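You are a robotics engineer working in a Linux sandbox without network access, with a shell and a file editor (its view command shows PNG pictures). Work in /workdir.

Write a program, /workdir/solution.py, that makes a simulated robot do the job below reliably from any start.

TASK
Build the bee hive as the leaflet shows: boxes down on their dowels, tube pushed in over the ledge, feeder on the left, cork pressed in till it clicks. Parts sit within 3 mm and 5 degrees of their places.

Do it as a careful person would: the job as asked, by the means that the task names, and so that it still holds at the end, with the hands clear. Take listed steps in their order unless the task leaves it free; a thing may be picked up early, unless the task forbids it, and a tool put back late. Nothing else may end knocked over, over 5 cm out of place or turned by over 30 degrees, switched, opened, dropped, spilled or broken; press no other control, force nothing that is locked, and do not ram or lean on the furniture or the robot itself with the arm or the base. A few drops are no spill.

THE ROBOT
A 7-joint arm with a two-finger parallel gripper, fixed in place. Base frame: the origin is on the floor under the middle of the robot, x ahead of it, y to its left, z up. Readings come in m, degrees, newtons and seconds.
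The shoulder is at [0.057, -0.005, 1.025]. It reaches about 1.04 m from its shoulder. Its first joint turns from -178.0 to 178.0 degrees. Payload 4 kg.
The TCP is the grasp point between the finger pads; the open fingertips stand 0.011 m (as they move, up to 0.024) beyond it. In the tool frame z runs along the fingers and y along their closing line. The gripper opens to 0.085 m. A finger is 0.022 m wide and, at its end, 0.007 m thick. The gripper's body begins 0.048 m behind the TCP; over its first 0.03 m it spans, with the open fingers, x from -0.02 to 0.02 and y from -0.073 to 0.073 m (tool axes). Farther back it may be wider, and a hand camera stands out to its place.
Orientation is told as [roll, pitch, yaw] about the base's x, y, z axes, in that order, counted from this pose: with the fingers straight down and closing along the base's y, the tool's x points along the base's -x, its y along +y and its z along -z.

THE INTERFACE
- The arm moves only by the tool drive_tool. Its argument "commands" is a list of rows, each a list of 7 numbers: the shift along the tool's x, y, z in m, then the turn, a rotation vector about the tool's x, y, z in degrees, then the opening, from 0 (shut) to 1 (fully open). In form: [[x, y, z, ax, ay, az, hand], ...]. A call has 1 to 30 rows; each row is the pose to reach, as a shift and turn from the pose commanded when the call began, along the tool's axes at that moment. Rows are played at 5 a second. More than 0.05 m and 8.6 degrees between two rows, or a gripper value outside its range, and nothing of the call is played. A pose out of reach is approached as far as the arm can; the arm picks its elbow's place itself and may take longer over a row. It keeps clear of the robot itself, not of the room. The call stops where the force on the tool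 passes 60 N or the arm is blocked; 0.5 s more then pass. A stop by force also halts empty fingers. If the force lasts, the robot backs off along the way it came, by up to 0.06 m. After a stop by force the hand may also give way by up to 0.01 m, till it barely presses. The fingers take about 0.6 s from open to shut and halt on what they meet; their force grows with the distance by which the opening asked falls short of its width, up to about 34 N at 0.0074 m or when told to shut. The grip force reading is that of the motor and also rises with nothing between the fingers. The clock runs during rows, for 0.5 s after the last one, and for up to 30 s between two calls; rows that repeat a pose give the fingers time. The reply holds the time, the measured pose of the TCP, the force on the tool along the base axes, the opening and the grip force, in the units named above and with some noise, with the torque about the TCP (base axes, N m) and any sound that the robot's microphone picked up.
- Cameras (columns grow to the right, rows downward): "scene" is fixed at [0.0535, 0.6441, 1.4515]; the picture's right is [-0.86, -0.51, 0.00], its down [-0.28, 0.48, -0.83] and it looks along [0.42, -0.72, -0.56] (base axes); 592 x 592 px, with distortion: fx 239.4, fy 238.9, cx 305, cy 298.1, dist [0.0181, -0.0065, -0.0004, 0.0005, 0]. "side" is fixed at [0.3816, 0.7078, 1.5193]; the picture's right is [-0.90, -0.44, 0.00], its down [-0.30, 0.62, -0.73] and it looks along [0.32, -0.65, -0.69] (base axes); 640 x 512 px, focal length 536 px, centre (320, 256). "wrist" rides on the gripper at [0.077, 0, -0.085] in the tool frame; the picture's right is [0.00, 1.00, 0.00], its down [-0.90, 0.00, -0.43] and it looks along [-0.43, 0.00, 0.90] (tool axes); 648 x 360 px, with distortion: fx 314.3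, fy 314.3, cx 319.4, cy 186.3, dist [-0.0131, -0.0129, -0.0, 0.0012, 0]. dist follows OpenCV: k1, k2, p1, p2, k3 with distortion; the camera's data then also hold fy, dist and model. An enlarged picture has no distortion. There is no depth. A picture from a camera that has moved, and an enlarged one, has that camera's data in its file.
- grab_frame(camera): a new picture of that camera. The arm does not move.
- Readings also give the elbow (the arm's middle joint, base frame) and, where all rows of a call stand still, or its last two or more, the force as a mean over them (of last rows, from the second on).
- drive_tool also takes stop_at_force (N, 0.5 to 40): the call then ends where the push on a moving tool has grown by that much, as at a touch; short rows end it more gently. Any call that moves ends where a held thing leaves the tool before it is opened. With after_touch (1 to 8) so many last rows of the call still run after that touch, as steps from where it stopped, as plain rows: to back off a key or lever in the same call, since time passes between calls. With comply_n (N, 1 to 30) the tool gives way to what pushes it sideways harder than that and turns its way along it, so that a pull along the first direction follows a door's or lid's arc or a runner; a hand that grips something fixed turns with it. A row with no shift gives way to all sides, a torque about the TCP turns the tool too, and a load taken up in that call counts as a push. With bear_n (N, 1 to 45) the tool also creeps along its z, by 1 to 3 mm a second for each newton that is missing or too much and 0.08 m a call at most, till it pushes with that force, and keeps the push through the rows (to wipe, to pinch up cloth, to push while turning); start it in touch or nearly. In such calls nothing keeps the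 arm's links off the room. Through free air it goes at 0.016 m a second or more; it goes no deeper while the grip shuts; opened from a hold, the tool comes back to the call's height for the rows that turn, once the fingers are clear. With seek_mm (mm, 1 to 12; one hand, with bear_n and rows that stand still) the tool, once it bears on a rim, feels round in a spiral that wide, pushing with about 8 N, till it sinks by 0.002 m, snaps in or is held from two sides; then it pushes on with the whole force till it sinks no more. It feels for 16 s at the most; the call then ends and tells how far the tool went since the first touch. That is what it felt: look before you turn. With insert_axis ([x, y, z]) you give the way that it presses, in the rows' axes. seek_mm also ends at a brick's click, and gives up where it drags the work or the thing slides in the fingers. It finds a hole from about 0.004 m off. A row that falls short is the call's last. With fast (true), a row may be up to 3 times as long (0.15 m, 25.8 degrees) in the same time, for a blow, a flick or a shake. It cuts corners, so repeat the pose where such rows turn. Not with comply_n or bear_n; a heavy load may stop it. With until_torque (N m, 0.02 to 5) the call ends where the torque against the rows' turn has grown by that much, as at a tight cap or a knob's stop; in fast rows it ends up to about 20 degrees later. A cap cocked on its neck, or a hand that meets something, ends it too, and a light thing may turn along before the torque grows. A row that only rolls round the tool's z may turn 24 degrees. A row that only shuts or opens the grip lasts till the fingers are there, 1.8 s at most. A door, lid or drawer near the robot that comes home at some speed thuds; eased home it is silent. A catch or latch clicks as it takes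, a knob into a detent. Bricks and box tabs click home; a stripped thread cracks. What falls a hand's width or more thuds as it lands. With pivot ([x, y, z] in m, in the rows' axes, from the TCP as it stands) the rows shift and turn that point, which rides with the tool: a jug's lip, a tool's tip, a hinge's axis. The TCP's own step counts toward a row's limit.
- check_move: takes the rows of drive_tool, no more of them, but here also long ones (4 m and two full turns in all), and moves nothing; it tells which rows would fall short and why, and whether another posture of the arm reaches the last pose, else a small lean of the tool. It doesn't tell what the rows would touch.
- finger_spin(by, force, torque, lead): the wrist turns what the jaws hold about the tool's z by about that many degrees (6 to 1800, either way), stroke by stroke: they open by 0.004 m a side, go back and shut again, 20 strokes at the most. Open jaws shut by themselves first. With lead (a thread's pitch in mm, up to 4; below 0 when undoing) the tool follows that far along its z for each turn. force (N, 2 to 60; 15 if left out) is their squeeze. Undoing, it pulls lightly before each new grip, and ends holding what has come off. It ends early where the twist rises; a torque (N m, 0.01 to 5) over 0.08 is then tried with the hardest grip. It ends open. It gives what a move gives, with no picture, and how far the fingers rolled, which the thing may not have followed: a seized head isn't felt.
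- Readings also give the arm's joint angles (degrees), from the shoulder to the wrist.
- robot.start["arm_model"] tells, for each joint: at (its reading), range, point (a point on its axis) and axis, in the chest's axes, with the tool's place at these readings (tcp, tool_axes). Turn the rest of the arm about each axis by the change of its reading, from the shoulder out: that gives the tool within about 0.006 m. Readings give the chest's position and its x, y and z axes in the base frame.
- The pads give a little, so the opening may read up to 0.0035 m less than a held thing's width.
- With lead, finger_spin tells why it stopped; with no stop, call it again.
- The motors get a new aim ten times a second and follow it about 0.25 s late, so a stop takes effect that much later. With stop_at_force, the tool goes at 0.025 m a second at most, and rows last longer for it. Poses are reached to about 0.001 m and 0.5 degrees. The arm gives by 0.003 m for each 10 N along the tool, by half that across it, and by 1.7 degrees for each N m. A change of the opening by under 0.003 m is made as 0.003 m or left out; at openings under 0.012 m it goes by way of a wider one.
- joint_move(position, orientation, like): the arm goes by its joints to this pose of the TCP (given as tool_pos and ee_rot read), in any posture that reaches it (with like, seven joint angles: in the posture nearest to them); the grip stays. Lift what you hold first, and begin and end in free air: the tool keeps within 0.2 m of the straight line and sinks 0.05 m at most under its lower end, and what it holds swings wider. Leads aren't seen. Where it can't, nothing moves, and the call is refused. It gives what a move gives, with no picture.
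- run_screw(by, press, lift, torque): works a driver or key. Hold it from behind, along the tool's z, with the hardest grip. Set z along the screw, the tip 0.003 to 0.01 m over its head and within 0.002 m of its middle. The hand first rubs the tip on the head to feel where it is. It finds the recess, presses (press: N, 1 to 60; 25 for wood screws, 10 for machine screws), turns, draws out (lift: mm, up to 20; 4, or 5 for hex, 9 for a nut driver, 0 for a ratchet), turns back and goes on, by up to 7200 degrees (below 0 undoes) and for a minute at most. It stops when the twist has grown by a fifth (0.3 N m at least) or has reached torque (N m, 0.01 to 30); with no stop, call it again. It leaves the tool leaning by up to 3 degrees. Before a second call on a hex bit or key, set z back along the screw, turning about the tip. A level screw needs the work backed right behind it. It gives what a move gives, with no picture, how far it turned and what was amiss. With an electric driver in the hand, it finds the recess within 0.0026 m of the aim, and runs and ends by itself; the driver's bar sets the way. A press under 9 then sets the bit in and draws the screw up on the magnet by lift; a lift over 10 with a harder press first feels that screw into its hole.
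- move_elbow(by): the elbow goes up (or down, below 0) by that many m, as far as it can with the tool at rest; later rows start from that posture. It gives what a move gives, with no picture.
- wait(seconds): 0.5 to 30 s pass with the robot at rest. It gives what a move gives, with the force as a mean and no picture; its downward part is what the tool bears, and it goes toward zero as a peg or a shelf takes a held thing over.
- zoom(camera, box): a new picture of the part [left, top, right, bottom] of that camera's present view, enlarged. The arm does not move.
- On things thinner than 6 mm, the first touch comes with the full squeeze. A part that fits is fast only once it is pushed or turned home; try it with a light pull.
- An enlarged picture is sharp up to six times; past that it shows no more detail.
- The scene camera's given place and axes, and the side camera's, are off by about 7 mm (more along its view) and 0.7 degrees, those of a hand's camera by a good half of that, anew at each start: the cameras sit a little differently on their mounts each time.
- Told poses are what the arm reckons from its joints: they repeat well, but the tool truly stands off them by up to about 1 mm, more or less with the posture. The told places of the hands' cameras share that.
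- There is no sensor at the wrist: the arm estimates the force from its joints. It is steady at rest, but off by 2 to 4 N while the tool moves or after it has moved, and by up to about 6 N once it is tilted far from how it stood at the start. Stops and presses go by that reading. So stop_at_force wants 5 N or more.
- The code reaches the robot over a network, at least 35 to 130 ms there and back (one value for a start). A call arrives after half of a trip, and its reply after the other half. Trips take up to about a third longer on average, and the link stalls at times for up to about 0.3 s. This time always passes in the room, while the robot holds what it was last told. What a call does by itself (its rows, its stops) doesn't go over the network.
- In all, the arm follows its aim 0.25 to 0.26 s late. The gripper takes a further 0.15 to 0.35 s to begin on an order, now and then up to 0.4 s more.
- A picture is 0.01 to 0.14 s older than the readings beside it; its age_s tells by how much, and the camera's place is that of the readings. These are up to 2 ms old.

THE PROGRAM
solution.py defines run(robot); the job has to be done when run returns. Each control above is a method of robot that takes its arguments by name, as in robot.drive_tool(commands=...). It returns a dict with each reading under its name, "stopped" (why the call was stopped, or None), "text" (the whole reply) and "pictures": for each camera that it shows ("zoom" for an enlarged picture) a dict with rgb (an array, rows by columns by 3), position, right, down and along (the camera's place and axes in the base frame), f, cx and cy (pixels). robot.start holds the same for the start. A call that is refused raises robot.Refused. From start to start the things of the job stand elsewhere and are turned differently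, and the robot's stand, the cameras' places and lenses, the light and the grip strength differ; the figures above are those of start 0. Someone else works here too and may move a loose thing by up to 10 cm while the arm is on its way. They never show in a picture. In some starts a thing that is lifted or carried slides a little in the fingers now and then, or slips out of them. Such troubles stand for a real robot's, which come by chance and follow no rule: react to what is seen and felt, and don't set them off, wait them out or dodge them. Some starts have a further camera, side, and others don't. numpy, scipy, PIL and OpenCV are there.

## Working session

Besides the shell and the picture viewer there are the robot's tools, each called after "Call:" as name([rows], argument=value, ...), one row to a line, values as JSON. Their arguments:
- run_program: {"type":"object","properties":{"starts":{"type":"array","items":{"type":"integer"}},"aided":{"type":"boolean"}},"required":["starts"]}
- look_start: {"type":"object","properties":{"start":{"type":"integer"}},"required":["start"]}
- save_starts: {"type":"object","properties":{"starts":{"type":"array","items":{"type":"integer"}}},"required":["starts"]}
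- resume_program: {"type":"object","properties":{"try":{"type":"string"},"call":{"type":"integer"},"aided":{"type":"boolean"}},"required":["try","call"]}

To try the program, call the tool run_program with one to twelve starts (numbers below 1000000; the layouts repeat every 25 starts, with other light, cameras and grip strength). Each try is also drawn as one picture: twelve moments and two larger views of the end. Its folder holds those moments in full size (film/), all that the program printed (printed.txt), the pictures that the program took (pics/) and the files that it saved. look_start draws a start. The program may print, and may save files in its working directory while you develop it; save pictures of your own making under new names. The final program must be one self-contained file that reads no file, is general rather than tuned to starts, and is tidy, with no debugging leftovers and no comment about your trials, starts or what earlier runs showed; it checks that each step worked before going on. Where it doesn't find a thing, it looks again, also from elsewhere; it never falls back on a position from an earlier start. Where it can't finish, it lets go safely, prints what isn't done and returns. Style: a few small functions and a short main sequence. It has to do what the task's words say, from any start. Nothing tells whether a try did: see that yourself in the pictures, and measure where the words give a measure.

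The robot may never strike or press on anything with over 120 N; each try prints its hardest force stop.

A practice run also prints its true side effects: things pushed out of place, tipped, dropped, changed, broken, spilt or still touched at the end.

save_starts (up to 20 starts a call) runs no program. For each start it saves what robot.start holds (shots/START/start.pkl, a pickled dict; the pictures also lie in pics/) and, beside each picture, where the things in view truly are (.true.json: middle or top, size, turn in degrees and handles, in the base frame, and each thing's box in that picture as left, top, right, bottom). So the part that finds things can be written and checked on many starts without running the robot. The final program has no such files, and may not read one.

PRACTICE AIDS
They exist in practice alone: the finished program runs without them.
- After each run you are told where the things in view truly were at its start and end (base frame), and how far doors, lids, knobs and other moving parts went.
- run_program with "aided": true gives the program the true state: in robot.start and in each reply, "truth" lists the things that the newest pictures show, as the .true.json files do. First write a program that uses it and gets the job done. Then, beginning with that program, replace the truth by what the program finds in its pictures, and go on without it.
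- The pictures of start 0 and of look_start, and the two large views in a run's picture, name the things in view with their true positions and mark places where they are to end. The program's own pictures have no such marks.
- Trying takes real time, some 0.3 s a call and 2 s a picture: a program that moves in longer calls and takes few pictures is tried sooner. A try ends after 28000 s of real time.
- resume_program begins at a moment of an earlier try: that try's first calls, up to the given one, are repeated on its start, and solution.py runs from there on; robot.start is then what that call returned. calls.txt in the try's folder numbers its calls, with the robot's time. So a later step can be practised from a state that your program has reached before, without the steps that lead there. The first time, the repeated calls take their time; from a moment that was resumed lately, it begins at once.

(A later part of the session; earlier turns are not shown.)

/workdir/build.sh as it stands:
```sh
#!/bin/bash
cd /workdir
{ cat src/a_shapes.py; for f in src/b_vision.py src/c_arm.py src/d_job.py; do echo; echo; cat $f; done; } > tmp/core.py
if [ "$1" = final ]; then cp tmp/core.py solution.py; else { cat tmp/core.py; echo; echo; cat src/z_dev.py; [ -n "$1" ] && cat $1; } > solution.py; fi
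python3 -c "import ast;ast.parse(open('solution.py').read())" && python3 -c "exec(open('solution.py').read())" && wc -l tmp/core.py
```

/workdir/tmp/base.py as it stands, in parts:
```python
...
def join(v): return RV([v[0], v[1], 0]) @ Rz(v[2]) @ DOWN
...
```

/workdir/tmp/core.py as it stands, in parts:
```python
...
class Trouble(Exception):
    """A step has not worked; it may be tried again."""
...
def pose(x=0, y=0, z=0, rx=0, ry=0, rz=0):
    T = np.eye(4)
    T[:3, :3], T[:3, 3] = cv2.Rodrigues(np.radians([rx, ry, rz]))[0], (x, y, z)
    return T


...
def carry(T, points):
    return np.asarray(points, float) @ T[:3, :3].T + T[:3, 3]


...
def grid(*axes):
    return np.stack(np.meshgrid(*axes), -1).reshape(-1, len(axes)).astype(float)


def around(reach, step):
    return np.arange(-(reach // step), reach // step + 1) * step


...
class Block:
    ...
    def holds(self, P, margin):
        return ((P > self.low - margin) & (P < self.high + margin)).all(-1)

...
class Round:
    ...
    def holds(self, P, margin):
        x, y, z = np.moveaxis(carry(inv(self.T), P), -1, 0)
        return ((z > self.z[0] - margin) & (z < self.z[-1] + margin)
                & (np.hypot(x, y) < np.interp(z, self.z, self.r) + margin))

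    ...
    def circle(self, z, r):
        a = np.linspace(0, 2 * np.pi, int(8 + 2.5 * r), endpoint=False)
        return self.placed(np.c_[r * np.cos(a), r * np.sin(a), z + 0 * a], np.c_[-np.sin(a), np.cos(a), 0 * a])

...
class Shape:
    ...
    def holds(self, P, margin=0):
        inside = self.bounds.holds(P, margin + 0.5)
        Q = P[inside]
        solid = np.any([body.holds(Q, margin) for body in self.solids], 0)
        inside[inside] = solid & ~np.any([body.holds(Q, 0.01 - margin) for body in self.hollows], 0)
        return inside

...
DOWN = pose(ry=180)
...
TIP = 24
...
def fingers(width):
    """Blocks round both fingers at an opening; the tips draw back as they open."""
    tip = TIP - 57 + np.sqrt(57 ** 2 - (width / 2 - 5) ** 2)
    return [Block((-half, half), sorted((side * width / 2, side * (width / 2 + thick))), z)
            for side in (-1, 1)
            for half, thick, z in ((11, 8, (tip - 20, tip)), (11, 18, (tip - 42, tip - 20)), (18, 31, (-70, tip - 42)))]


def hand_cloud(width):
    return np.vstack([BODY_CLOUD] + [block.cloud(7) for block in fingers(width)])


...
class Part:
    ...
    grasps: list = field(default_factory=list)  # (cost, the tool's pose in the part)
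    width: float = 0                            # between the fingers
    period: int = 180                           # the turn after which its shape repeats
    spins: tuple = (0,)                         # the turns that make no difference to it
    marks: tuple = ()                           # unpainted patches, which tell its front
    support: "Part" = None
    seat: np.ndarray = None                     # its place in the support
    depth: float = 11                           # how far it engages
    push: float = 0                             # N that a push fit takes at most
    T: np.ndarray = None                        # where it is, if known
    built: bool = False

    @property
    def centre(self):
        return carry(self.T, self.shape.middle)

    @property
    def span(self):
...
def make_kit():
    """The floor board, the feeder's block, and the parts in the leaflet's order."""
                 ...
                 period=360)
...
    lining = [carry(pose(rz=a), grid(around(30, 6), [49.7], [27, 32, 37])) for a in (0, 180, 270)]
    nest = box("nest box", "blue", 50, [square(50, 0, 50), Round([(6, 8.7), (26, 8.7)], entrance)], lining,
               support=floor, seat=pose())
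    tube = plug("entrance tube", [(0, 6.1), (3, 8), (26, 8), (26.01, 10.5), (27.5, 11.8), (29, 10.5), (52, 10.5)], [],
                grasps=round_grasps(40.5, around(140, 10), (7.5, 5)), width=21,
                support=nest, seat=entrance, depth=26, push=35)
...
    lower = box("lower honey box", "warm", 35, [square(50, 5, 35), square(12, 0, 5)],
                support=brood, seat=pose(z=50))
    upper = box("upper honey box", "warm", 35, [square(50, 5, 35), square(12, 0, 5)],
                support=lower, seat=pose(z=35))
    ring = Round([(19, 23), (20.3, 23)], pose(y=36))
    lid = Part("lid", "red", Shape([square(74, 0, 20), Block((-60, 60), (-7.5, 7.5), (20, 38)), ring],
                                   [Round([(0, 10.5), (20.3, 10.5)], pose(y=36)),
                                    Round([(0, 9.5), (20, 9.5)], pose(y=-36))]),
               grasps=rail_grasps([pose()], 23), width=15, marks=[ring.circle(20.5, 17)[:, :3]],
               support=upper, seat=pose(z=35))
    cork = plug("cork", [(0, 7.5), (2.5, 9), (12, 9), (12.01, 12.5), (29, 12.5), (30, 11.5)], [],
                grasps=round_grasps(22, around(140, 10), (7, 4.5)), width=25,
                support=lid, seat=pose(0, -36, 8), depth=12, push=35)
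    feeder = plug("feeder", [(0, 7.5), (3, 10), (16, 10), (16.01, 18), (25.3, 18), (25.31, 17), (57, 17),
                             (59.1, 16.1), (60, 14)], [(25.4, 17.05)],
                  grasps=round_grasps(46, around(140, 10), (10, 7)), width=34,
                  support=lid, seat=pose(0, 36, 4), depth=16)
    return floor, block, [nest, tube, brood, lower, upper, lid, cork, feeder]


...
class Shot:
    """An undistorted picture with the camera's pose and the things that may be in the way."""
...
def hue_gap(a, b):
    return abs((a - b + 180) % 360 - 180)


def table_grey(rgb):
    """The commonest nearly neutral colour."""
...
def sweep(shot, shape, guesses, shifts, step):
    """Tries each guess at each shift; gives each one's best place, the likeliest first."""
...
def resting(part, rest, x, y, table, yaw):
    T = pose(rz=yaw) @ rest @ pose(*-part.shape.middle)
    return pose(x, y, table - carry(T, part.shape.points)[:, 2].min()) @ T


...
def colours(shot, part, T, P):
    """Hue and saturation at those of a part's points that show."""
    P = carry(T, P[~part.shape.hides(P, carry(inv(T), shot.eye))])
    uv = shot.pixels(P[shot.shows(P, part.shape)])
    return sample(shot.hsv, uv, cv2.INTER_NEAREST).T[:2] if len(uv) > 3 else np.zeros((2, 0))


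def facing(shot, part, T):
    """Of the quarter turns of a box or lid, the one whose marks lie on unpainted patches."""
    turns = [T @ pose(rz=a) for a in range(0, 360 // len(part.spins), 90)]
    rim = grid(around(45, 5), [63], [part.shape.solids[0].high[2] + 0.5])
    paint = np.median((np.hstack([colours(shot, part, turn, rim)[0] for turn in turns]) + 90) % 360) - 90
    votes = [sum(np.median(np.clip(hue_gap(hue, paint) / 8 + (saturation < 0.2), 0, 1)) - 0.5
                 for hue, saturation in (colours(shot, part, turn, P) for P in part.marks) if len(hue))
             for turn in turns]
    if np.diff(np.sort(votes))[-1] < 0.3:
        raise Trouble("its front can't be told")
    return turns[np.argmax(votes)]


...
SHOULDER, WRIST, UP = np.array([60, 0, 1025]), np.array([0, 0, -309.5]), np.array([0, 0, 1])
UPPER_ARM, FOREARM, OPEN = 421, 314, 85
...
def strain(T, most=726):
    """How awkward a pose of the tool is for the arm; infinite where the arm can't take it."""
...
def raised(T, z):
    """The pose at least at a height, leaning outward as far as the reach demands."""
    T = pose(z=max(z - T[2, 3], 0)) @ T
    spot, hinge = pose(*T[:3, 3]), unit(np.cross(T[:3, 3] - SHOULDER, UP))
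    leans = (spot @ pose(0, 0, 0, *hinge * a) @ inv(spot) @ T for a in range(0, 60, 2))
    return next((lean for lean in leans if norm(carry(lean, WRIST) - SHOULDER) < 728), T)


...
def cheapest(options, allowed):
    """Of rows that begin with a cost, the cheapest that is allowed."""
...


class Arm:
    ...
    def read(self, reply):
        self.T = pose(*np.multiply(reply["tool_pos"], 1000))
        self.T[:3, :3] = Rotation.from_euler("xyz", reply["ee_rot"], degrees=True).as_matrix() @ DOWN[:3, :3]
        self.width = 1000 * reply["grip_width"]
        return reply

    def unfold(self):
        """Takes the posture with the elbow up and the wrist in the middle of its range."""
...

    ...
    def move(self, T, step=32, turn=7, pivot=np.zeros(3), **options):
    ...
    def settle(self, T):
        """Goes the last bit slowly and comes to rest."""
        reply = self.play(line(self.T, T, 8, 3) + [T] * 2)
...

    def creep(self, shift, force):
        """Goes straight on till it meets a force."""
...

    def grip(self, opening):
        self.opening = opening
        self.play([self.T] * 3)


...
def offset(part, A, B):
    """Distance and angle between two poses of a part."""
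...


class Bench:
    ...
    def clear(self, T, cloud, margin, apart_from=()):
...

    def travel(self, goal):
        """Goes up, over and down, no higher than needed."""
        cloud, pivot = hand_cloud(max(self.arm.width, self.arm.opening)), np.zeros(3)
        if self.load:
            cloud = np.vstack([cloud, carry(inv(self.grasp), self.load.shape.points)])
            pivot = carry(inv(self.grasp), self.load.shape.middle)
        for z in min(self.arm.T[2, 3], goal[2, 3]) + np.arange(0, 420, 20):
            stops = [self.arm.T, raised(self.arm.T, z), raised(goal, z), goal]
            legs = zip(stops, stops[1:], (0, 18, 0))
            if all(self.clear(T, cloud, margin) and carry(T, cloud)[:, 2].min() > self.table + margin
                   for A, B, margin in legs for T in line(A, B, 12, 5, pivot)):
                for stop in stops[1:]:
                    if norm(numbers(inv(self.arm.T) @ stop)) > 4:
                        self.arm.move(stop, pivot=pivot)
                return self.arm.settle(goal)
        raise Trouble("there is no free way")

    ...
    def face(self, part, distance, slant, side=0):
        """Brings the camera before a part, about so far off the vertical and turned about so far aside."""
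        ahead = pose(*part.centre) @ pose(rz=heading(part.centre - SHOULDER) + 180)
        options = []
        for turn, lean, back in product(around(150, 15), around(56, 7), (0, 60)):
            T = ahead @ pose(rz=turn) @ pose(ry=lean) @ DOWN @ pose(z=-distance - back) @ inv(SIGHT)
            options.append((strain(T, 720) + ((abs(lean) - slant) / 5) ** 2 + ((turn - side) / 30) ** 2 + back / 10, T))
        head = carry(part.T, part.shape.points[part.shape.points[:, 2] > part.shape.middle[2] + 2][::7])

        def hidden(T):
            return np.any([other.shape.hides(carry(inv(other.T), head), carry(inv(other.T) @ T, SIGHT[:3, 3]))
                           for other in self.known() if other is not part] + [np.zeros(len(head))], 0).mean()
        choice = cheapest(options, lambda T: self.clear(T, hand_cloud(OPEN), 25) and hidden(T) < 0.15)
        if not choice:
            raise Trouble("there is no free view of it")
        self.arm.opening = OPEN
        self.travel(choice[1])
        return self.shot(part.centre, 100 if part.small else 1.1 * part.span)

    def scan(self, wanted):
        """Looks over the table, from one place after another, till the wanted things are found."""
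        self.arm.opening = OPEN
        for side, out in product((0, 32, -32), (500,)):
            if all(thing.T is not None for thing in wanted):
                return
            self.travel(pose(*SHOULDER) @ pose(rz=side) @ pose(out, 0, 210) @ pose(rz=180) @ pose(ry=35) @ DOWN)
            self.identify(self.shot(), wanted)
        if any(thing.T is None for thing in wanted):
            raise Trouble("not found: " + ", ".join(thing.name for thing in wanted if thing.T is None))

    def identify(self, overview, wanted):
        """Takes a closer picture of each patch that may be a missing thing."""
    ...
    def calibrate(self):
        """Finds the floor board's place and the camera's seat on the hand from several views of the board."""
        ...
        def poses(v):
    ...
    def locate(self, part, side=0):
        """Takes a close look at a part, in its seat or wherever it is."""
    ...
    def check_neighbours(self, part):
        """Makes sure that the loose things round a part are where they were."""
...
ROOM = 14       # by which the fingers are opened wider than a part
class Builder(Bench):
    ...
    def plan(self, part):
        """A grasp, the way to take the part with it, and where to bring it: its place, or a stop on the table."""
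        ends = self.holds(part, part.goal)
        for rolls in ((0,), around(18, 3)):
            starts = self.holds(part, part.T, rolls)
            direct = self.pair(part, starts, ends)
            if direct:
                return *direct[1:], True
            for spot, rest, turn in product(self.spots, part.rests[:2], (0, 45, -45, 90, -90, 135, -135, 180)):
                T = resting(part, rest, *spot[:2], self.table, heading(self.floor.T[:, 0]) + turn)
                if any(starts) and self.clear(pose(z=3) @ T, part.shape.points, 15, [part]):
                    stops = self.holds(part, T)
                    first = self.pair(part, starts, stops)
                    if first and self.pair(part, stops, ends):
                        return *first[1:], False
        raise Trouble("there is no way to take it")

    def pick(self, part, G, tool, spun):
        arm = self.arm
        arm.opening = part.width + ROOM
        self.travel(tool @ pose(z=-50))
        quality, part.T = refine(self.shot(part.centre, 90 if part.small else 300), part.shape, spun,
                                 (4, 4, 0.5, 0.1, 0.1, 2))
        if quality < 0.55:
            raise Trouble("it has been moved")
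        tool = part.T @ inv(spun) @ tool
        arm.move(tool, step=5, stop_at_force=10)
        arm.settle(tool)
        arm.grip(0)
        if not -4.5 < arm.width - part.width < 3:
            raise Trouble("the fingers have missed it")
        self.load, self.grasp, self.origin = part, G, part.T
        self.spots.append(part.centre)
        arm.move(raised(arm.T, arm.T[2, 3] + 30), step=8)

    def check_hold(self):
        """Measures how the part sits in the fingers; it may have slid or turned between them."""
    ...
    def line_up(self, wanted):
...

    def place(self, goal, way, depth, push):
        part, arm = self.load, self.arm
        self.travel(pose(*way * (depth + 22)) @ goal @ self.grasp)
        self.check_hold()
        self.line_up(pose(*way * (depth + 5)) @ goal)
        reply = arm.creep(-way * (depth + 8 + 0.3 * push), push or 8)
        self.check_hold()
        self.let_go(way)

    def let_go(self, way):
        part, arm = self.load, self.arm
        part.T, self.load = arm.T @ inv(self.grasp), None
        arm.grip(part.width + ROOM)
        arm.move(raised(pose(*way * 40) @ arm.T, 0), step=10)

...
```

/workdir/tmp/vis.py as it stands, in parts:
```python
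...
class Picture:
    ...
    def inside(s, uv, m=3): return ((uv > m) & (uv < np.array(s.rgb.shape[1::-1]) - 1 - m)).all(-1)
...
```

View /workdir/runs/010_start5/film.png

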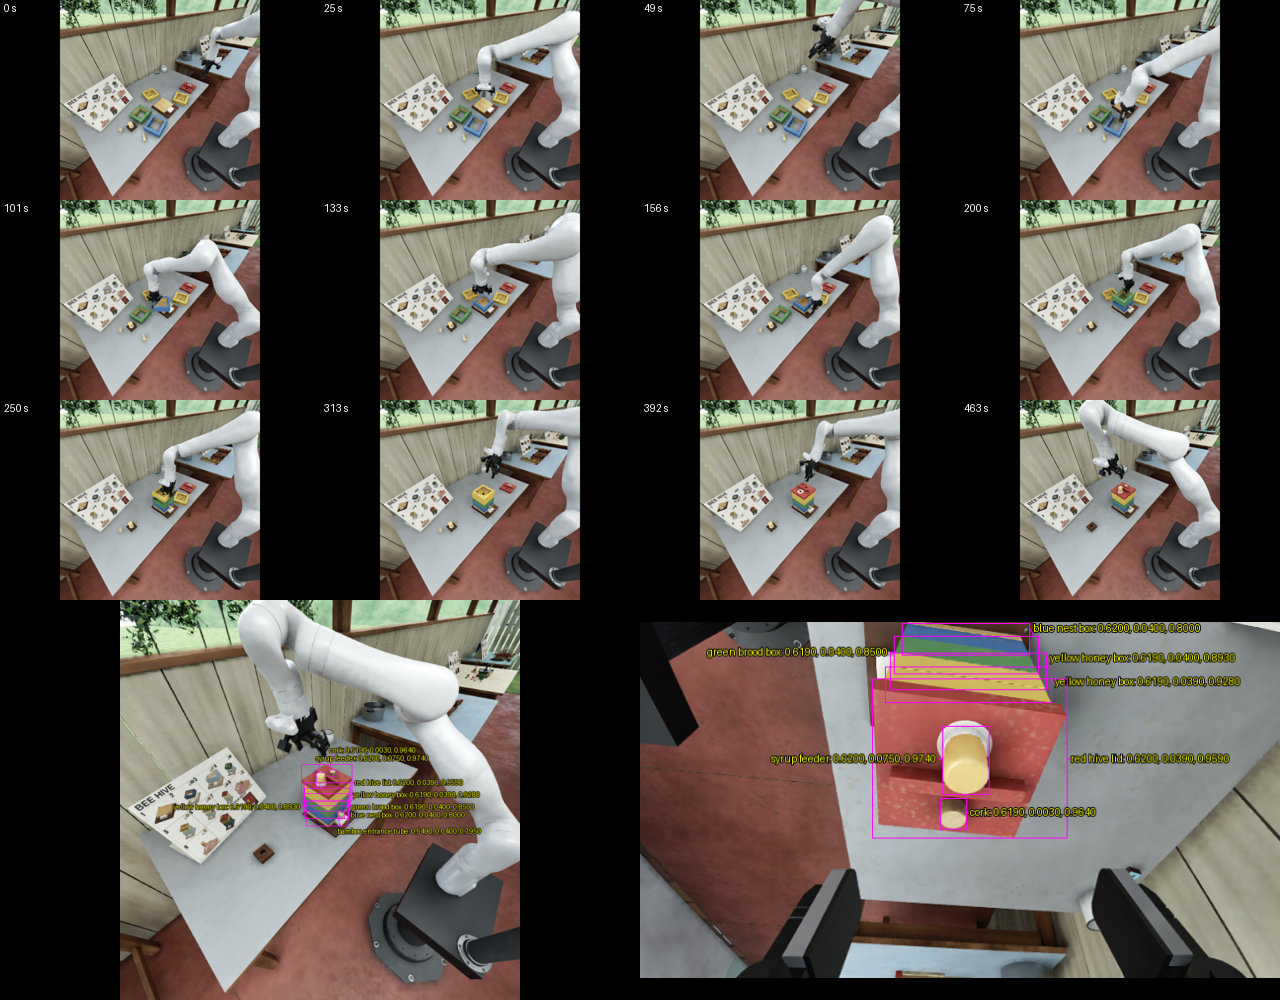

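```bash
cd /workdir && python3 - <<'EOF'
p='src/a_shapes.py'; s=open(p).read()
s=s.replace('''        inside[inside] = solid & ~np.any([body.holds(Q, 0.01 - margin) for body in self.hollows], 0)
''','''        hollow = np.any([body.holds(Q - [0, 0, lift], 0.01 - margin)
                         for body in self.hollows for lift in {0, 2 * max(margin, 0)}], 0)
        inside[inside] = solid & ~hollow
''')
s=s.replace("Block((-60, 60), (-7.5, 7.5), (20, 38))","Block((-60, 60), (-8, 8), (20, 38))").replace("width=15, marks=[ring.circle(20.5, 17)[:, :3]],","width=16, period=360, marks=[ring.circle(20.5, 17)[:, :3]],")
s=s.replace('''    push: float = 0                             # N that a push fit takes at most
''','''    push: float = 8                             # N with which it is set in
    snaps: bool = False                         # whether it has yet to click home
''')
s=s.replace("depth=26, push=35","depth=26, push=14").replace("depth=12, push=35","depth=12, snaps=True")
open(p,'w').write(s)

p='src/b_vision.py'; s=open(p).read()
s=s.replace('''    """Hue and saturation at those of a part's points that show."""''','''    """Hue, saturation and brightness at those of a part's points that show."""''')
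s=s.replace(".T[:2] if len(uv) > 3 else np.zeros((2, 0))",".T if len(uv) > 3 else np.zeros((3, 0))")
s=s.replace('''    votes = [sum(np.median(np.clip(hue_gap(hue, paint) / 8 + (saturation < 0.2), 0, 1)) - 0.5
                 for hue, saturation in (colours(shot, part, turn, P) for P in part.marks) if len(hue))
             for turn in turns]
''','''
    def bare(hue, saturation, brightness):
        wood = np.clip(hue_gap(hue, paint) / 8, 0, 1) * (hue_gap(hue, 30) < 30) * (saturation > 0.2)
        return np.median(wood + (saturation <= 0.2) * (brightness > 0.8)) - 0.5 if len(hue) else 0
    votes = [sum(bare(*colours(shot, part, turn, P)) for P in part.marks) for turn in turns]
''')
open(p,'w').write(s)

p='src/c_arm.py'; s=open(p).read()
s=s.replace('''        self.width = 1000 * reply["grip_width"]
''','''        self.width, self.heard = 1000 * reply["grip_width"], str(reply.get("heard", ""))
''')
s=s.replace('''    def grip(self, opening):
        self.opening = opening
        self.play([self.T] * 3)''','''    def grip(self, opening):
        if opening != self.opening:
            self.opening = opening
            self.play([self.T] * 3)''')
open(p,'w').write(s)

p='src/d_job.py'; s=open(p).read()
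s=s.replace("hand_cloud(max(self.arm.width, self.arm.opening))","hand_cloud(self.arm.width)")
s=s.replace('''            legs = zip(stops, stops[1:], (0, 18, 0))
''','''            legs = zip(stops[1:], stops[2:], (18, 0))
''')
s=s.replace('''        self.arm.opening = OPEN
        self.travel(choice[1])
''','''        self.travel(choice[1])
        self.arm.grip(OPEN)
''')
s=s.replace('''        self.arm.opening = OPEN
        for side, out''','''        for side, out''')
s=s.replace('''            self.identify(self.shot(), wanted)''','''            self.arm.grip(OPEN)
            self.identify(self.shot(), wanted)''')
s=s.replace('''        arm.opening = part.width + ROOM
        self.travel(tool @ pose(z=-50))''','''        arm.grip(part.width + ROOM)
        self.travel(tool @ pose(z=-50))''')
s=s.replace("product(self.spots, part.rests[:2]","product([part.centre] + self.spots, part.rests[:2]")
a=s.index("    def place(")
s=s[:a]+'''    def place(self, goal, way, depth):
        """Lines the held part up before its goal and moves it in against a way, till it bears."""
        part, arm = self.load, self.arm
        self.travel(pose(*way * (depth + 22)) @ goal @ self.grasp)
        self.check_hold()
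        for _ in range(3):
            self.line_up(pose(*way * (depth + 5)) @ goal)
            arm.creep(-way * (depth + 8 + part.push), part.push)
            if (arm.T @ inv(self.grasp) - goal)[:3, 3] @ way < max(depth / 2, 4):
                part.snaps &= "snap" not in arm.heard
                return self.let_go(way)
        arm.settle(pose(*way * (depth + 5)) @ goal @ self.grasp)
        raise Trouble("it won't go in")

    def let_go(self, way):
        part, arm = self.load, self.arm
        part.T, self.load = arm.T @ inv(self.grasp), None
        arm.grip(part.width + ROOM)
        arm.move(raised(pose(*way * 40) @ arm.T, 0), step=10)

    def press(self, part):
        """Pushes a plug home with the shut fingers."""
        arm, way = self.arm, part.goal[:3, 2]
        end = part.T @ pose(z=part.shape.bounds.high[2] + 15)
        tools = [end @ pose(rz=a) @ pose(ry=slant) @ DOWN @ pose(z=5 - TIP)
                 for a, slant in product(range(0, 360, 30), around(90, 6))]
        choice = cheapest([(strain(T), T) for T in tools],
                          lambda T: self.clear(pose(*-way * 15) @ T, hand_cloud(0), 3, [part]))
        if not choice:
            raise Trouble("there is no way to press it")
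        arm.grip(0)
        self.travel(choice[1])
        force = 34 if part.snaps else part.push
        arm.creep(-way * (20 + force), force)
        part.snaps &= "snap" not in arm.heard
        arm.move(choice[1], step=10)

    def recover(self, part):
        """Leaves the hand empty and in free air; a part that it still holds goes back where it came from."""
        arm = self.arm
        if self.load and arm.width < part.width - 5:
            part.T = self.load = None
        if self.load:
            self.travel(pose(z=25) @ self.origin @ self.grasp)
            arm.creep(-45 * UP, 8)
            self.let_go(UP)
        else:
            arm.grip(max(arm.opening, part.width + ROOM))
            arm.move(raised(arm.T, self.table + 130), step=10)

    def move_on(self, part):
        """Takes the part to its place, or to a stop from which it can be taken there."""
        self.check_neighbours(part)
        G, (_, tool, spun, _), (_, _, goal, _), final = self.plan(part)
        self.pick(part, G, tool, spun)
        self.place(goal, *((goal[:3, 2], part.depth) if final else (UP, 0)))

    def build(self, part):
        for attempt in range(8):
            try:
                self.locate(part, (0, 0, 60, -60)[attempt % 4])
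                distance, turn = offset(part, part.T, part.goal)
                if distance < (1.5 if part.small else 2.5) and turn < 3 and not part.snaps:
                    part.built = True
                    return
                if part.small and distance < part.depth - 2 and turn < 6:
                    self.press(part)
                else:
                    self.move_on(part)
            except Trouble as trouble:
                print(f"{part.name}: {trouble}")
                self.recover(part)
        raise Trouble(f"the {part.name} would not go in place")


def run(robot):
    builder = Builder(robot)
    builder.spots = []
    try:
        builder.arm.unfold()
        builder.calibrate()
        builder.floor.built = True
        for part in builder.parts:
            builder.build(part)
    except (Trouble, robot.Refused) as trouble:
        print(f"Stopped: {trouble}")
'''
open(p,'w').write(s)
EOF
cat > tmp/plansim.py <<'EOF'
"""Offline planner check with true places and a perfect arm."""
import sys, json, time
exec(open('/workdir/tmp/core.py').read())
np.set_printoptions(suppress=True, precision=1, linewidth=170)
FLOOR = {}
class F:
    start = dict(tool_pos=[.55, 0, 1.23], ee_rot=[0, 35, 180], grip_width=.085)
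class A(Arm):
    def play(self, poses, **o):
        for T in poses:
            far = norm(carry(T, WRIST) - SHOULDER); self.worst = max(self.worst, far); self.path.append((T, self.b.load, self.b.grasp))
        self.T = poses[-1]; self.width = self.opening if self.opening or not self.want else self.want
        return dict(stopped=None)
def setup(k, rng=None):
    b = Builder(F); b.arm = A(F); b.arm.worst = 0; b.arm.path = []; b.arm.b = b; b.arm.want = 0; b.spots = []
    tr = json.load(open(f'/workdir/shots/{k}/pics/000_scene.true.json'))['things']
    ys = sorted([t for t in tr if t['name'].startswith('yellow')], key=lambda t: -t['centre'][0])
    get = lambda n: [t for t in tr if t['name'].startswith(n)][0]
    for p, t in zip(b.parts, [get('blue'), get('bamboo'), get('green'), *ys, get('red'), get('cork'), get('syrup')]):
        c = np.array(t['centre']) * 1000; lying = p.name == 'entrance tube' or t['tilt'] > 45
        yaw = t['yaw'] + (270 if p.name == 'entrance tube' else 90)
        if p.name == 'feeder' and lying: yaw = {9: 90, 20: 200}.get(k, yaw)
        p.T = resting(p, p.rests[1] if lying else p.rests[0], *c[:2], 740, yaw)
    fl = pickle.load(open('/workdir/tmp/floors.pkl', 'rb'))[k]
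    b.floor.T = pose(*fl[:2], 770); b.floor.built = True
    return b
import pickle
def simulate(b, tag):
    out = []
    for p in b.parts:
        for _ in range(3):
            try:
                t0 = time.time(); b.shot = lambda *a: None
                b.face(p, 260, 35 if p.small else 0)
                G, s, e, final = b.plan(p)
                b.arm.grip(p.width + ROOM); b.travel(s[1] @ pose(z=-50)); b.arm.move(s[1]); b.arm.want = p.width; b.arm.grip(0)
                b.load, b.grasp = p, G; b.spots.append(p.centre); b.arm.move(raised(b.arm.T, b.arm.T[2, 3] + 30))
                goal = e[2]; way, depth = (goal[:3, 2], p.depth) if final else (UP, 0)
                b.travel(pose(*way * (depth + 22)) @ goal @ G); b.arm.move(goal @ G); b.let_go(way); b.arm.want = 0
                out.append('%s %.0f+%.0f%s%s' % (p.name[:4], s[0], e[0], '' if final else ' VIA', ' (%.0fs)' % (time.time() - t0) if time.time() - t0 > 6 else ''))
                if final:
                    b.face(p, 260, 35 if p.small else 0)
                    if p.snaps: b.press(p)
                    break
            except Trouble as t:
                out.append('%s FAIL %s' % (p.name, t)); p.T = p.goal; b.load = None; b.arm.T = Arm(F).T; break
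        p.built = True
    print(tag, ', '.join(out), '| worst %.0f' % b.arm.worst, flush=True)
if __name__ == '__main__':
    for k in map(int, sys.argv[1:]): simulate(setup(k), k)
EOF
./build.sh; python3 - <<'EOF'
import json,pickle,numpy as np,cv2
exec(open('/workdir/tmp/core.py').read())
out={}
for k in range(25):
    # floor centre from the white ledge / wood top in the scene picture
    s=pickle.load(open(f'/workdir/shots/{k}/start.pkl','rb')); d=s['pictures']['scene']
    sh=Shot(d,pose(),table_grey(d['rgb']),[]); floor,_,_=make_kit()
    g=sweep(sh,floor.shape,[pose(610,10,770)],grid(around(120,3),around(150,3),[0]),4)
    out[k]=g[0][:3,3]
print({k:v[:2].round().tolist() for k,v in out.items()})
pickle.dump(out,open('/workdir/tmp/floors.pkl','wb'))
EOF
```

```text
919 tmp/core.py
{0: [679.0, -32.0], 1: [724.0, 49.0], 2: [616.0, -20.0], 3: [682.0, 37.0], 4: [658.0, 82.0], 5: [607.0, 46.0], 6: [571.0, 25.0], 7: [562.0, 100.0], 8: [628.0, 88.0], 9: [580.0, 94.0], 10: [610.0, 160.0], 11: [634.0, 25.0], 12: [589.0, 148.0], 13: [565.0, -50.0], 14: [580.0, 34.0], 15: [646.0, 25.0], 16: [565.0, 34.0], 17: [619.0, -59.0], 18: [631.0, 91.0], 19: [679.0, 37.0], 20: [670.0, 88.0], 21: [568.0, -8.0], 22: [622.0, 148.0], 23: [661.0, 73.0], 24: [673.0, 10.0]}
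```

```bash
cd /workdir && ls && cat build.sh && cat src/a_shapes.py
```

```text
build.sh
pics
runs
shots
solution.py
src
start0
tmp
#!/bin/bash
cd /workdir
{ cat src/a_shapes.py; for f in src/b_vision.py src/c_arm.py src/d_job.py; do echo; echo; cat $f; done; } > tmp/core.py
if [ "$1" = final ]; then cp tmp/core.py solution.py; else { cat tmp/core.py; echo; echo; cat src/z_dev.py; [ -n "$1" ] && cat $1; } > solution.py; fi
python3 -c "import ast;ast.parse(open('solution.py').read())" && python3 -c "exec(open('solution.py').read())" && wc -l tmp/core.py
"""Builds the bee hive, guided by the hand camera and by touch.

Lengths are in mm and angles in degrees. A pose is a 4 x 4 matrix. Every part's z axis points
the way it comes off the hive; the hive's x axis points from its ledge to its back.
"""
from dataclasses import dataclass, field
from itertools import product

import cv2
import numpy as np
from numpy.linalg import inv, norm
from scipy.optimize import least_squares
from scipy.spatial.transform import Rotation


class Trouble(Exception):
    """A step has not worked; it may be tried again."""


# ---------------------------------------------------------------- poses

def pose(x=0, y=0, z=0, rx=0, ry=0, rz=0):
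    T = np.eye(4)
    T[:3, :3], T[:3, 3] = cv2.Rodrigues(np.radians([rx, ry, rz]))[0], (x, y, z)
    return T


def numbers(T):
    return np.r_[T[:3, 3], Rotation.from_matrix(T[:3, :3]).as_rotvec(degrees=True)]


def carry(T, points):
    return np.asarray(points, float) @ T[:3, :3].T + T[:3, 3]


def unit(v):
    return v / (norm(v, axis=-1, keepdims=True) + 1e-12)


def angle(a, b):
    return np.degrees(np.arccos(np.clip(unit(a) @ unit(b), -1, 1)))


def heading(v):
    return np.degrees(np.arctan2(v[1], v[0]))


def grid(*axes):
    return np.stack(np.meshgrid(*axes), -1).reshape(-1, len(axes)).astype(float)


def around(reach, step):
    return np.arange(-(reach // step), reach // step + 1) * step


# ---------------------------------------------------------------- shapes

class Block:
    def __init__(self, x, y, z):
        self.low, self.high = np.array([x, y, z], float).T

    def holds(self, P, margin):
        return ((P > self.low - margin) & (P < self.high + margin)).all(-1)

    def cloud(self, step):
        return grid(*[np.linspace(a, b, int((b - a) / step) + 2) for a, b in zip(self.low, self.high)])

    def edges(self):
        """Rows of a point on an edge and the edge's direction."""
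        rows = []
        for axis, u, v in product(range(3), (0, 1), (0, 1)):
            n = int((self.high - self.low)[axis] / 5) + 1
            rows += [[*(self.low + np.roll([(i + 0.5) / n, u, v], axis) * (self.high - self.low)),
                      *np.eye(3)[axis]] for i in range(n)]
        return np.array(rows)


class Round:
    """A turned body, given by (height, radius) pairs along the z axis of a pose."""

    def __init__(self, profile, T=pose()):
        (self.z, self.r), self.T = np.array(profile, float).T, T

    def holds(self, P, margin):
        x, y, z = np.moveaxis(carry(inv(self.T), P), -1, 0)
        return ((z > self.z[0] - margin) & (z < self.z[-1] + margin)
                & (np.hypot(x, y) < np.interp(z, self.z, self.r) + margin))

    def placed(self, P, D):
        return np.c_[carry(self.T, P), D @ self.T[:3, :3].T]

    def circle(self, z, r):
        a = np.linspace(0, 2 * np.pi, int(8 + 2.5 * r), endpoint=False)
        return self.placed(np.c_[r * np.cos(a), r * np.sin(a), z + 0 * a], np.c_[-np.sin(a), np.cos(a), 0 * a])

    def edges(self):
        return np.vstack([self.circle(z, r) for z, r in zip(self.z, self.r)])

    def flanks(self, eye):
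        """The lines along which the sight from the eye grazes it."""
        x, y, z = carry(inv(self.T), eye)
        rows = [np.zeros((0, 6))]
        for i, side in product(np.flatnonzero(np.diff(self.z) > 1.2), (-1, 1)):
            (z0, z1), (r0, r1) = self.z[i:i + 2], self.r[i:i + 2]
            a = np.arctan2(y, x) + side * np.arccos(np.clip(
                (r0 + (z - z0) * (r1 - r0) / (z1 - z0)) / (np.hypot(x, y) + 1e-9), -1, 1))
            start = np.array([r0 * np.cos(a), r0 * np.sin(a), z0])
            line = np.array([r1 * np.cos(a), r1 * np.sin(a), z1]) - start
            n = int((z1 - z0) / 2) + 1
            rows.append(self.placed(start + np.outer((np.arange(n) + 0.5) / n, line), np.tile(unit(line), (n, 1))))
        return np.vstack(rows)


RAY = np.cumsum(np.minimum(0.5 * 1.2 ** np.arange(55), 5))


class Shape:
    """Solids less hollows. A turned shape shows only its outline and the given rings."""

    def __init__(self, solids, hollows=(), rings=None):
        self.solids, self.hollows = list(solids), list(hollows)
        self.all = np.vstack([body.edges() for body in self.solids + self.hollows])
        self.bounds = Block(*zip(self.all[:, :3].min(0), self.all[:, :3].max(0)))
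        self.middle = (self.bounds.low + self.bounds.high) / 2
        self.points = self.all[:, :3]
        self.turned = rings is not None
        self.lines = (np.vstack([self.all[:0]] + [solids[0].circle(*ring) for ring in rings])
                      if self.turned else self.creases())

    def creases(self):
        P, D = self.all[:, None, :3], self.all[:, None, 3:]
        u = unit(np.cross(D, D + np.where(abs(D[..., 2:]) > 0.5, [1, 0, 0], [0, 0, 1])))
        a = (np.arange(8)[:, None] + 0.5) * np.pi / 4
        filled = self.holds(P + 0.2 * (u * np.cos(a) + np.cross(D, u) * np.sin(a))).sum(1)
        return self.all[np.isin(filled, (1, 2, 6, 7))]

    def holds(self, P, margin=0):
        inside = self.bounds.holds(P, margin + 0.5)
        Q = P[inside]
        solid = np.any([body.holds(Q, margin) for body in self.solids], 0)
        hollow = np.any([body.holds(Q - [0, 0, lift], 0.01 - margin)
                         for body in self.hollows for lift in {0, 2 * max(margin, 0)}], 0)
        inside[inside] = solid & ~hollow
        return inside

    def hides(self, P, eye, ray=RAY, margin=-0.05):
        return self.holds(P[:, None] + unit(eye - P)[:, None] * ray[:, None], margin).any(1)

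    def seen_from(self, eye):
        rows = np.vstack([body.flanks(eye) for body in self.solids if isinstance(body, Round)]
                         + [self.all if self.turned else self.all[:0]])
        P, ray = rows[:, :3], np.r_[-RAY[:10], 0, RAY[:10]]
        aside = 0.2 * unit(np.cross(rows[:, 3:], eye - P))
        outline = self.hides(P + aside, eye, ray, 0) != self.hides(P - aside, eye, ray, 0)
        rows = np.vstack([self.lines, rows[outline]])
        return rows[~self.hides(rows[:, :3], eye)]


# ---------------------------------------------------------------- the hand

DOWN = pose(ry=180)
CAMERA = pose(77, 0, -85) @ pose(ry=-25.5) @ pose(rz=90)
TIP = 24
BODY = [Block((-20, 20), (-45, 45), (-78, -48)), Block((-45, 45), (-45, 45), (-310, -78)),
        Block((45, 100), (-28, 28), (-115, -62)), Block((45, 90), (-45, 45), (-200, -140))]
BODY_CLOUD = np.vstack([block.cloud(16) for block in BODY])


def fingers(width):
    """Blocks round both fingers at an opening; the tips draw back as they open."""
    tip = TIP - 57 + np.sqrt(57 ** 2 - (width / 2 - 5) ** 2)
    return [Block((-half, half), sorted((side * width / 2, side * (width / 2 + thick))), z)
            for side in (-1, 1)
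            for half, thick, z in ((11, 8, (tip - 20, tip)), (11, 18, (tip - 42, tip - 20)), (18, 31, (-70, tip - 42)))]


def hand_cloud(width):
    return np.vstack([BODY_CLOUD] + [block.cloud(7) for block in fingers(width)])


# ---------------------------------------------------------------- the kit

@dataclass(eq=False)
class Part:
    name: str
    colour: str
    shape: Shape
    rests: tuple = (pose(),)                    # the ways it can lie on the table
    grasps: list = field(default_factory=list)  # (cost, the tool's pose in the part)
    width: float = 0                            # between the fingers
    period: int = 180                           # the turn after which its shape repeats
    spins: tuple = (0,)                         # the turns that make no difference to it
    marks: tuple = ()                           # unpainted patches, which tell its front
    support: "Part" = None
    seat: np.ndarray = None                     # its place in the support
    depth: float = 11                           # how far it engages
    push: float = 8                             # N with which it is set in
    snaps: bool = False                         # whether it has yet to click home
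    T: np.ndarray = None                        # where it is, if known
    built: bool = False

    @property
    def centre(self):
        return carry(self.T, self.shape.middle)

    @property
    def span(self):
        return norm(self.shape.bounds.high - self.shape.bounds.low)

    @property
    def small(self):
        return self.span < 150

    @property
    def goal(self):
        return self.support.T @ self.seat


def square(half, low, high):
    return Block((-half, half), (-half, half), (low, high))


def dowels(z):
    return [Round([(z - 1, 4), (z + 7.5, 4), (z + 11, 1.6)], pose(k, k)) for k in (-60, 60)]


def rail_grasps(places, lowest):
    """Across a wall or bar that runs along the x axis of each place, the tips down to a height."""
    return [(0, place @ pose(0, 0, lowest + 12 * np.cos(np.radians(lean)) + 11 * abs(np.sin(np.radians(lean))))
             @ pose(rz=way) @ pose(ry=lean) @ DOWN @ pose(z=12 - TIP))
            for place, way, lean in product(places, (0, 180), around(40, 8))]


def round_grasps(height, slants, bites):
    """Across the axis at a height, at slants to it, with the tips reaching past it by a bite."""
    return [(i, pose(z=height) @ pose(ry=slant) @ DOWN @ pose(z=bite - TIP))
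            for slant in slants for i, bite in enumerate(bites)]


def box(name, colour, height, hollows, marks=(), **more):
    walls = [pose(rz=a) @ pose(y=60) for a in (0, 90, 180, 270)]
    tips = [grid(k + around(1, 1), k + around(1, 1), [height + 11.2]) for k in (-60, 60)]
    return Part(name, colour, Shape([square(70, 0, height)] + dowels(height), hollows), width=20,
                grasps=rail_grasps(walls, height - 25), marks=tips + list(marks),
                spins=(0,) if marks else (0, 180), **more)


def plug(name, profile, rings, **more):
    return Part(name, "warm", Shape([Round(profile)], rings=rings), (pose(), pose(ry=90), pose(ry=180)),
                period=360, spins=range(0, 360, 15), **more)


def make_kit():
    """The floor board, the feeder's block, and the parts in the leaflet's order."""
    floor = Part("floor board", "warm", Shape([square(70, -20, 0), Block((-125, 85), (-85, 85), (-30, -20)),
                                               Block((-108, -70), (-30, 30), (-20, -1))] + dowels(0)),
                 period=360)
    block = Part("feeder block", "brown", Shape([square(30, 0, 22)], [Round([(0, 11), (22, 11)])]), period=90)
    entrance = pose(-44, 0, 26, ry=-90)
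    lining = [carry(pose(rz=a), grid(around(30, 6), [49.7], [27, 32, 37])) for a in (0, 180, 270)]
    nest = box("nest box", "blue", 50, [square(50, 0, 50), Round([(6, 8.7), (26, 8.7)], entrance)], lining,
               support=floor, seat=pose())
    tube = plug("entrance tube", [(0, 6.1), (3, 8), (26, 8), (26.01, 10.5), (27.5, 11.8), (29, 10.5), (52, 10.5)], [],
                grasps=round_grasps(40.5, around(140, 10), (7.5, 5)), width=21,
                support=nest, seat=entrance, depth=26, push=14)
    brood = box("brood box", "green", 50, [square(50, 5, 50), square(30, 0, 5)], support=nest, seat=pose(z=50))
    lower = box("lower honey box", "warm", 35, [square(50, 5, 35), square(12, 0, 5)],
                support=brood, seat=pose(z=50))
    upper = box("upper honey box", "warm", 35, [square(50, 5, 35), square(12, 0, 5)],
                support=lower, seat=pose(z=35))
    ring = Round([(19, 23), (20.3, 23)], pose(y=36))
    lid = Part("lid", "red", Shape([square(74, 0, 20), Block((-60, 60), (-8, 8), (20, 38)), ring],
                                   [Round([(0, 10.5), (20.3, 10.5)], pose(y=36)),
                                    Round([(0, 9.5), (20, 9.5)], pose(y=-36))]),
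               grasps=rail_grasps([pose()], 23), width=16, period=360, marks=[ring.circle(20.5, 17)[:, :3]],
               support=upper, seat=pose(z=35))
    cork = plug("cork", [(0, 7.5), (2.5, 9), (12, 9), (12.01, 12.5), (29, 12.5), (30, 11.5)], [],
                grasps=round_grasps(22, around(140, 10), (7, 4.5)), width=25,
                support=lid, seat=pose(0, -36, 8), depth=12, snaps=True)
    feeder = plug("feeder", [(0, 7.5), (3, 10), (16, 10), (16.01, 18), (25.3, 18), (25.31, 17), (57, 17),
                             (59.1, 16.1), (60, 14)], [(25.4, 17.05)],
                  grasps=round_grasps(46, around(140, 10), (10, 7)), width=34,
                  support=lid, seat=pose(0, 36, 4), depth=16)
    return floor, block, [nest, tube, brood, lower, upper, lid, cork, feeder]
```

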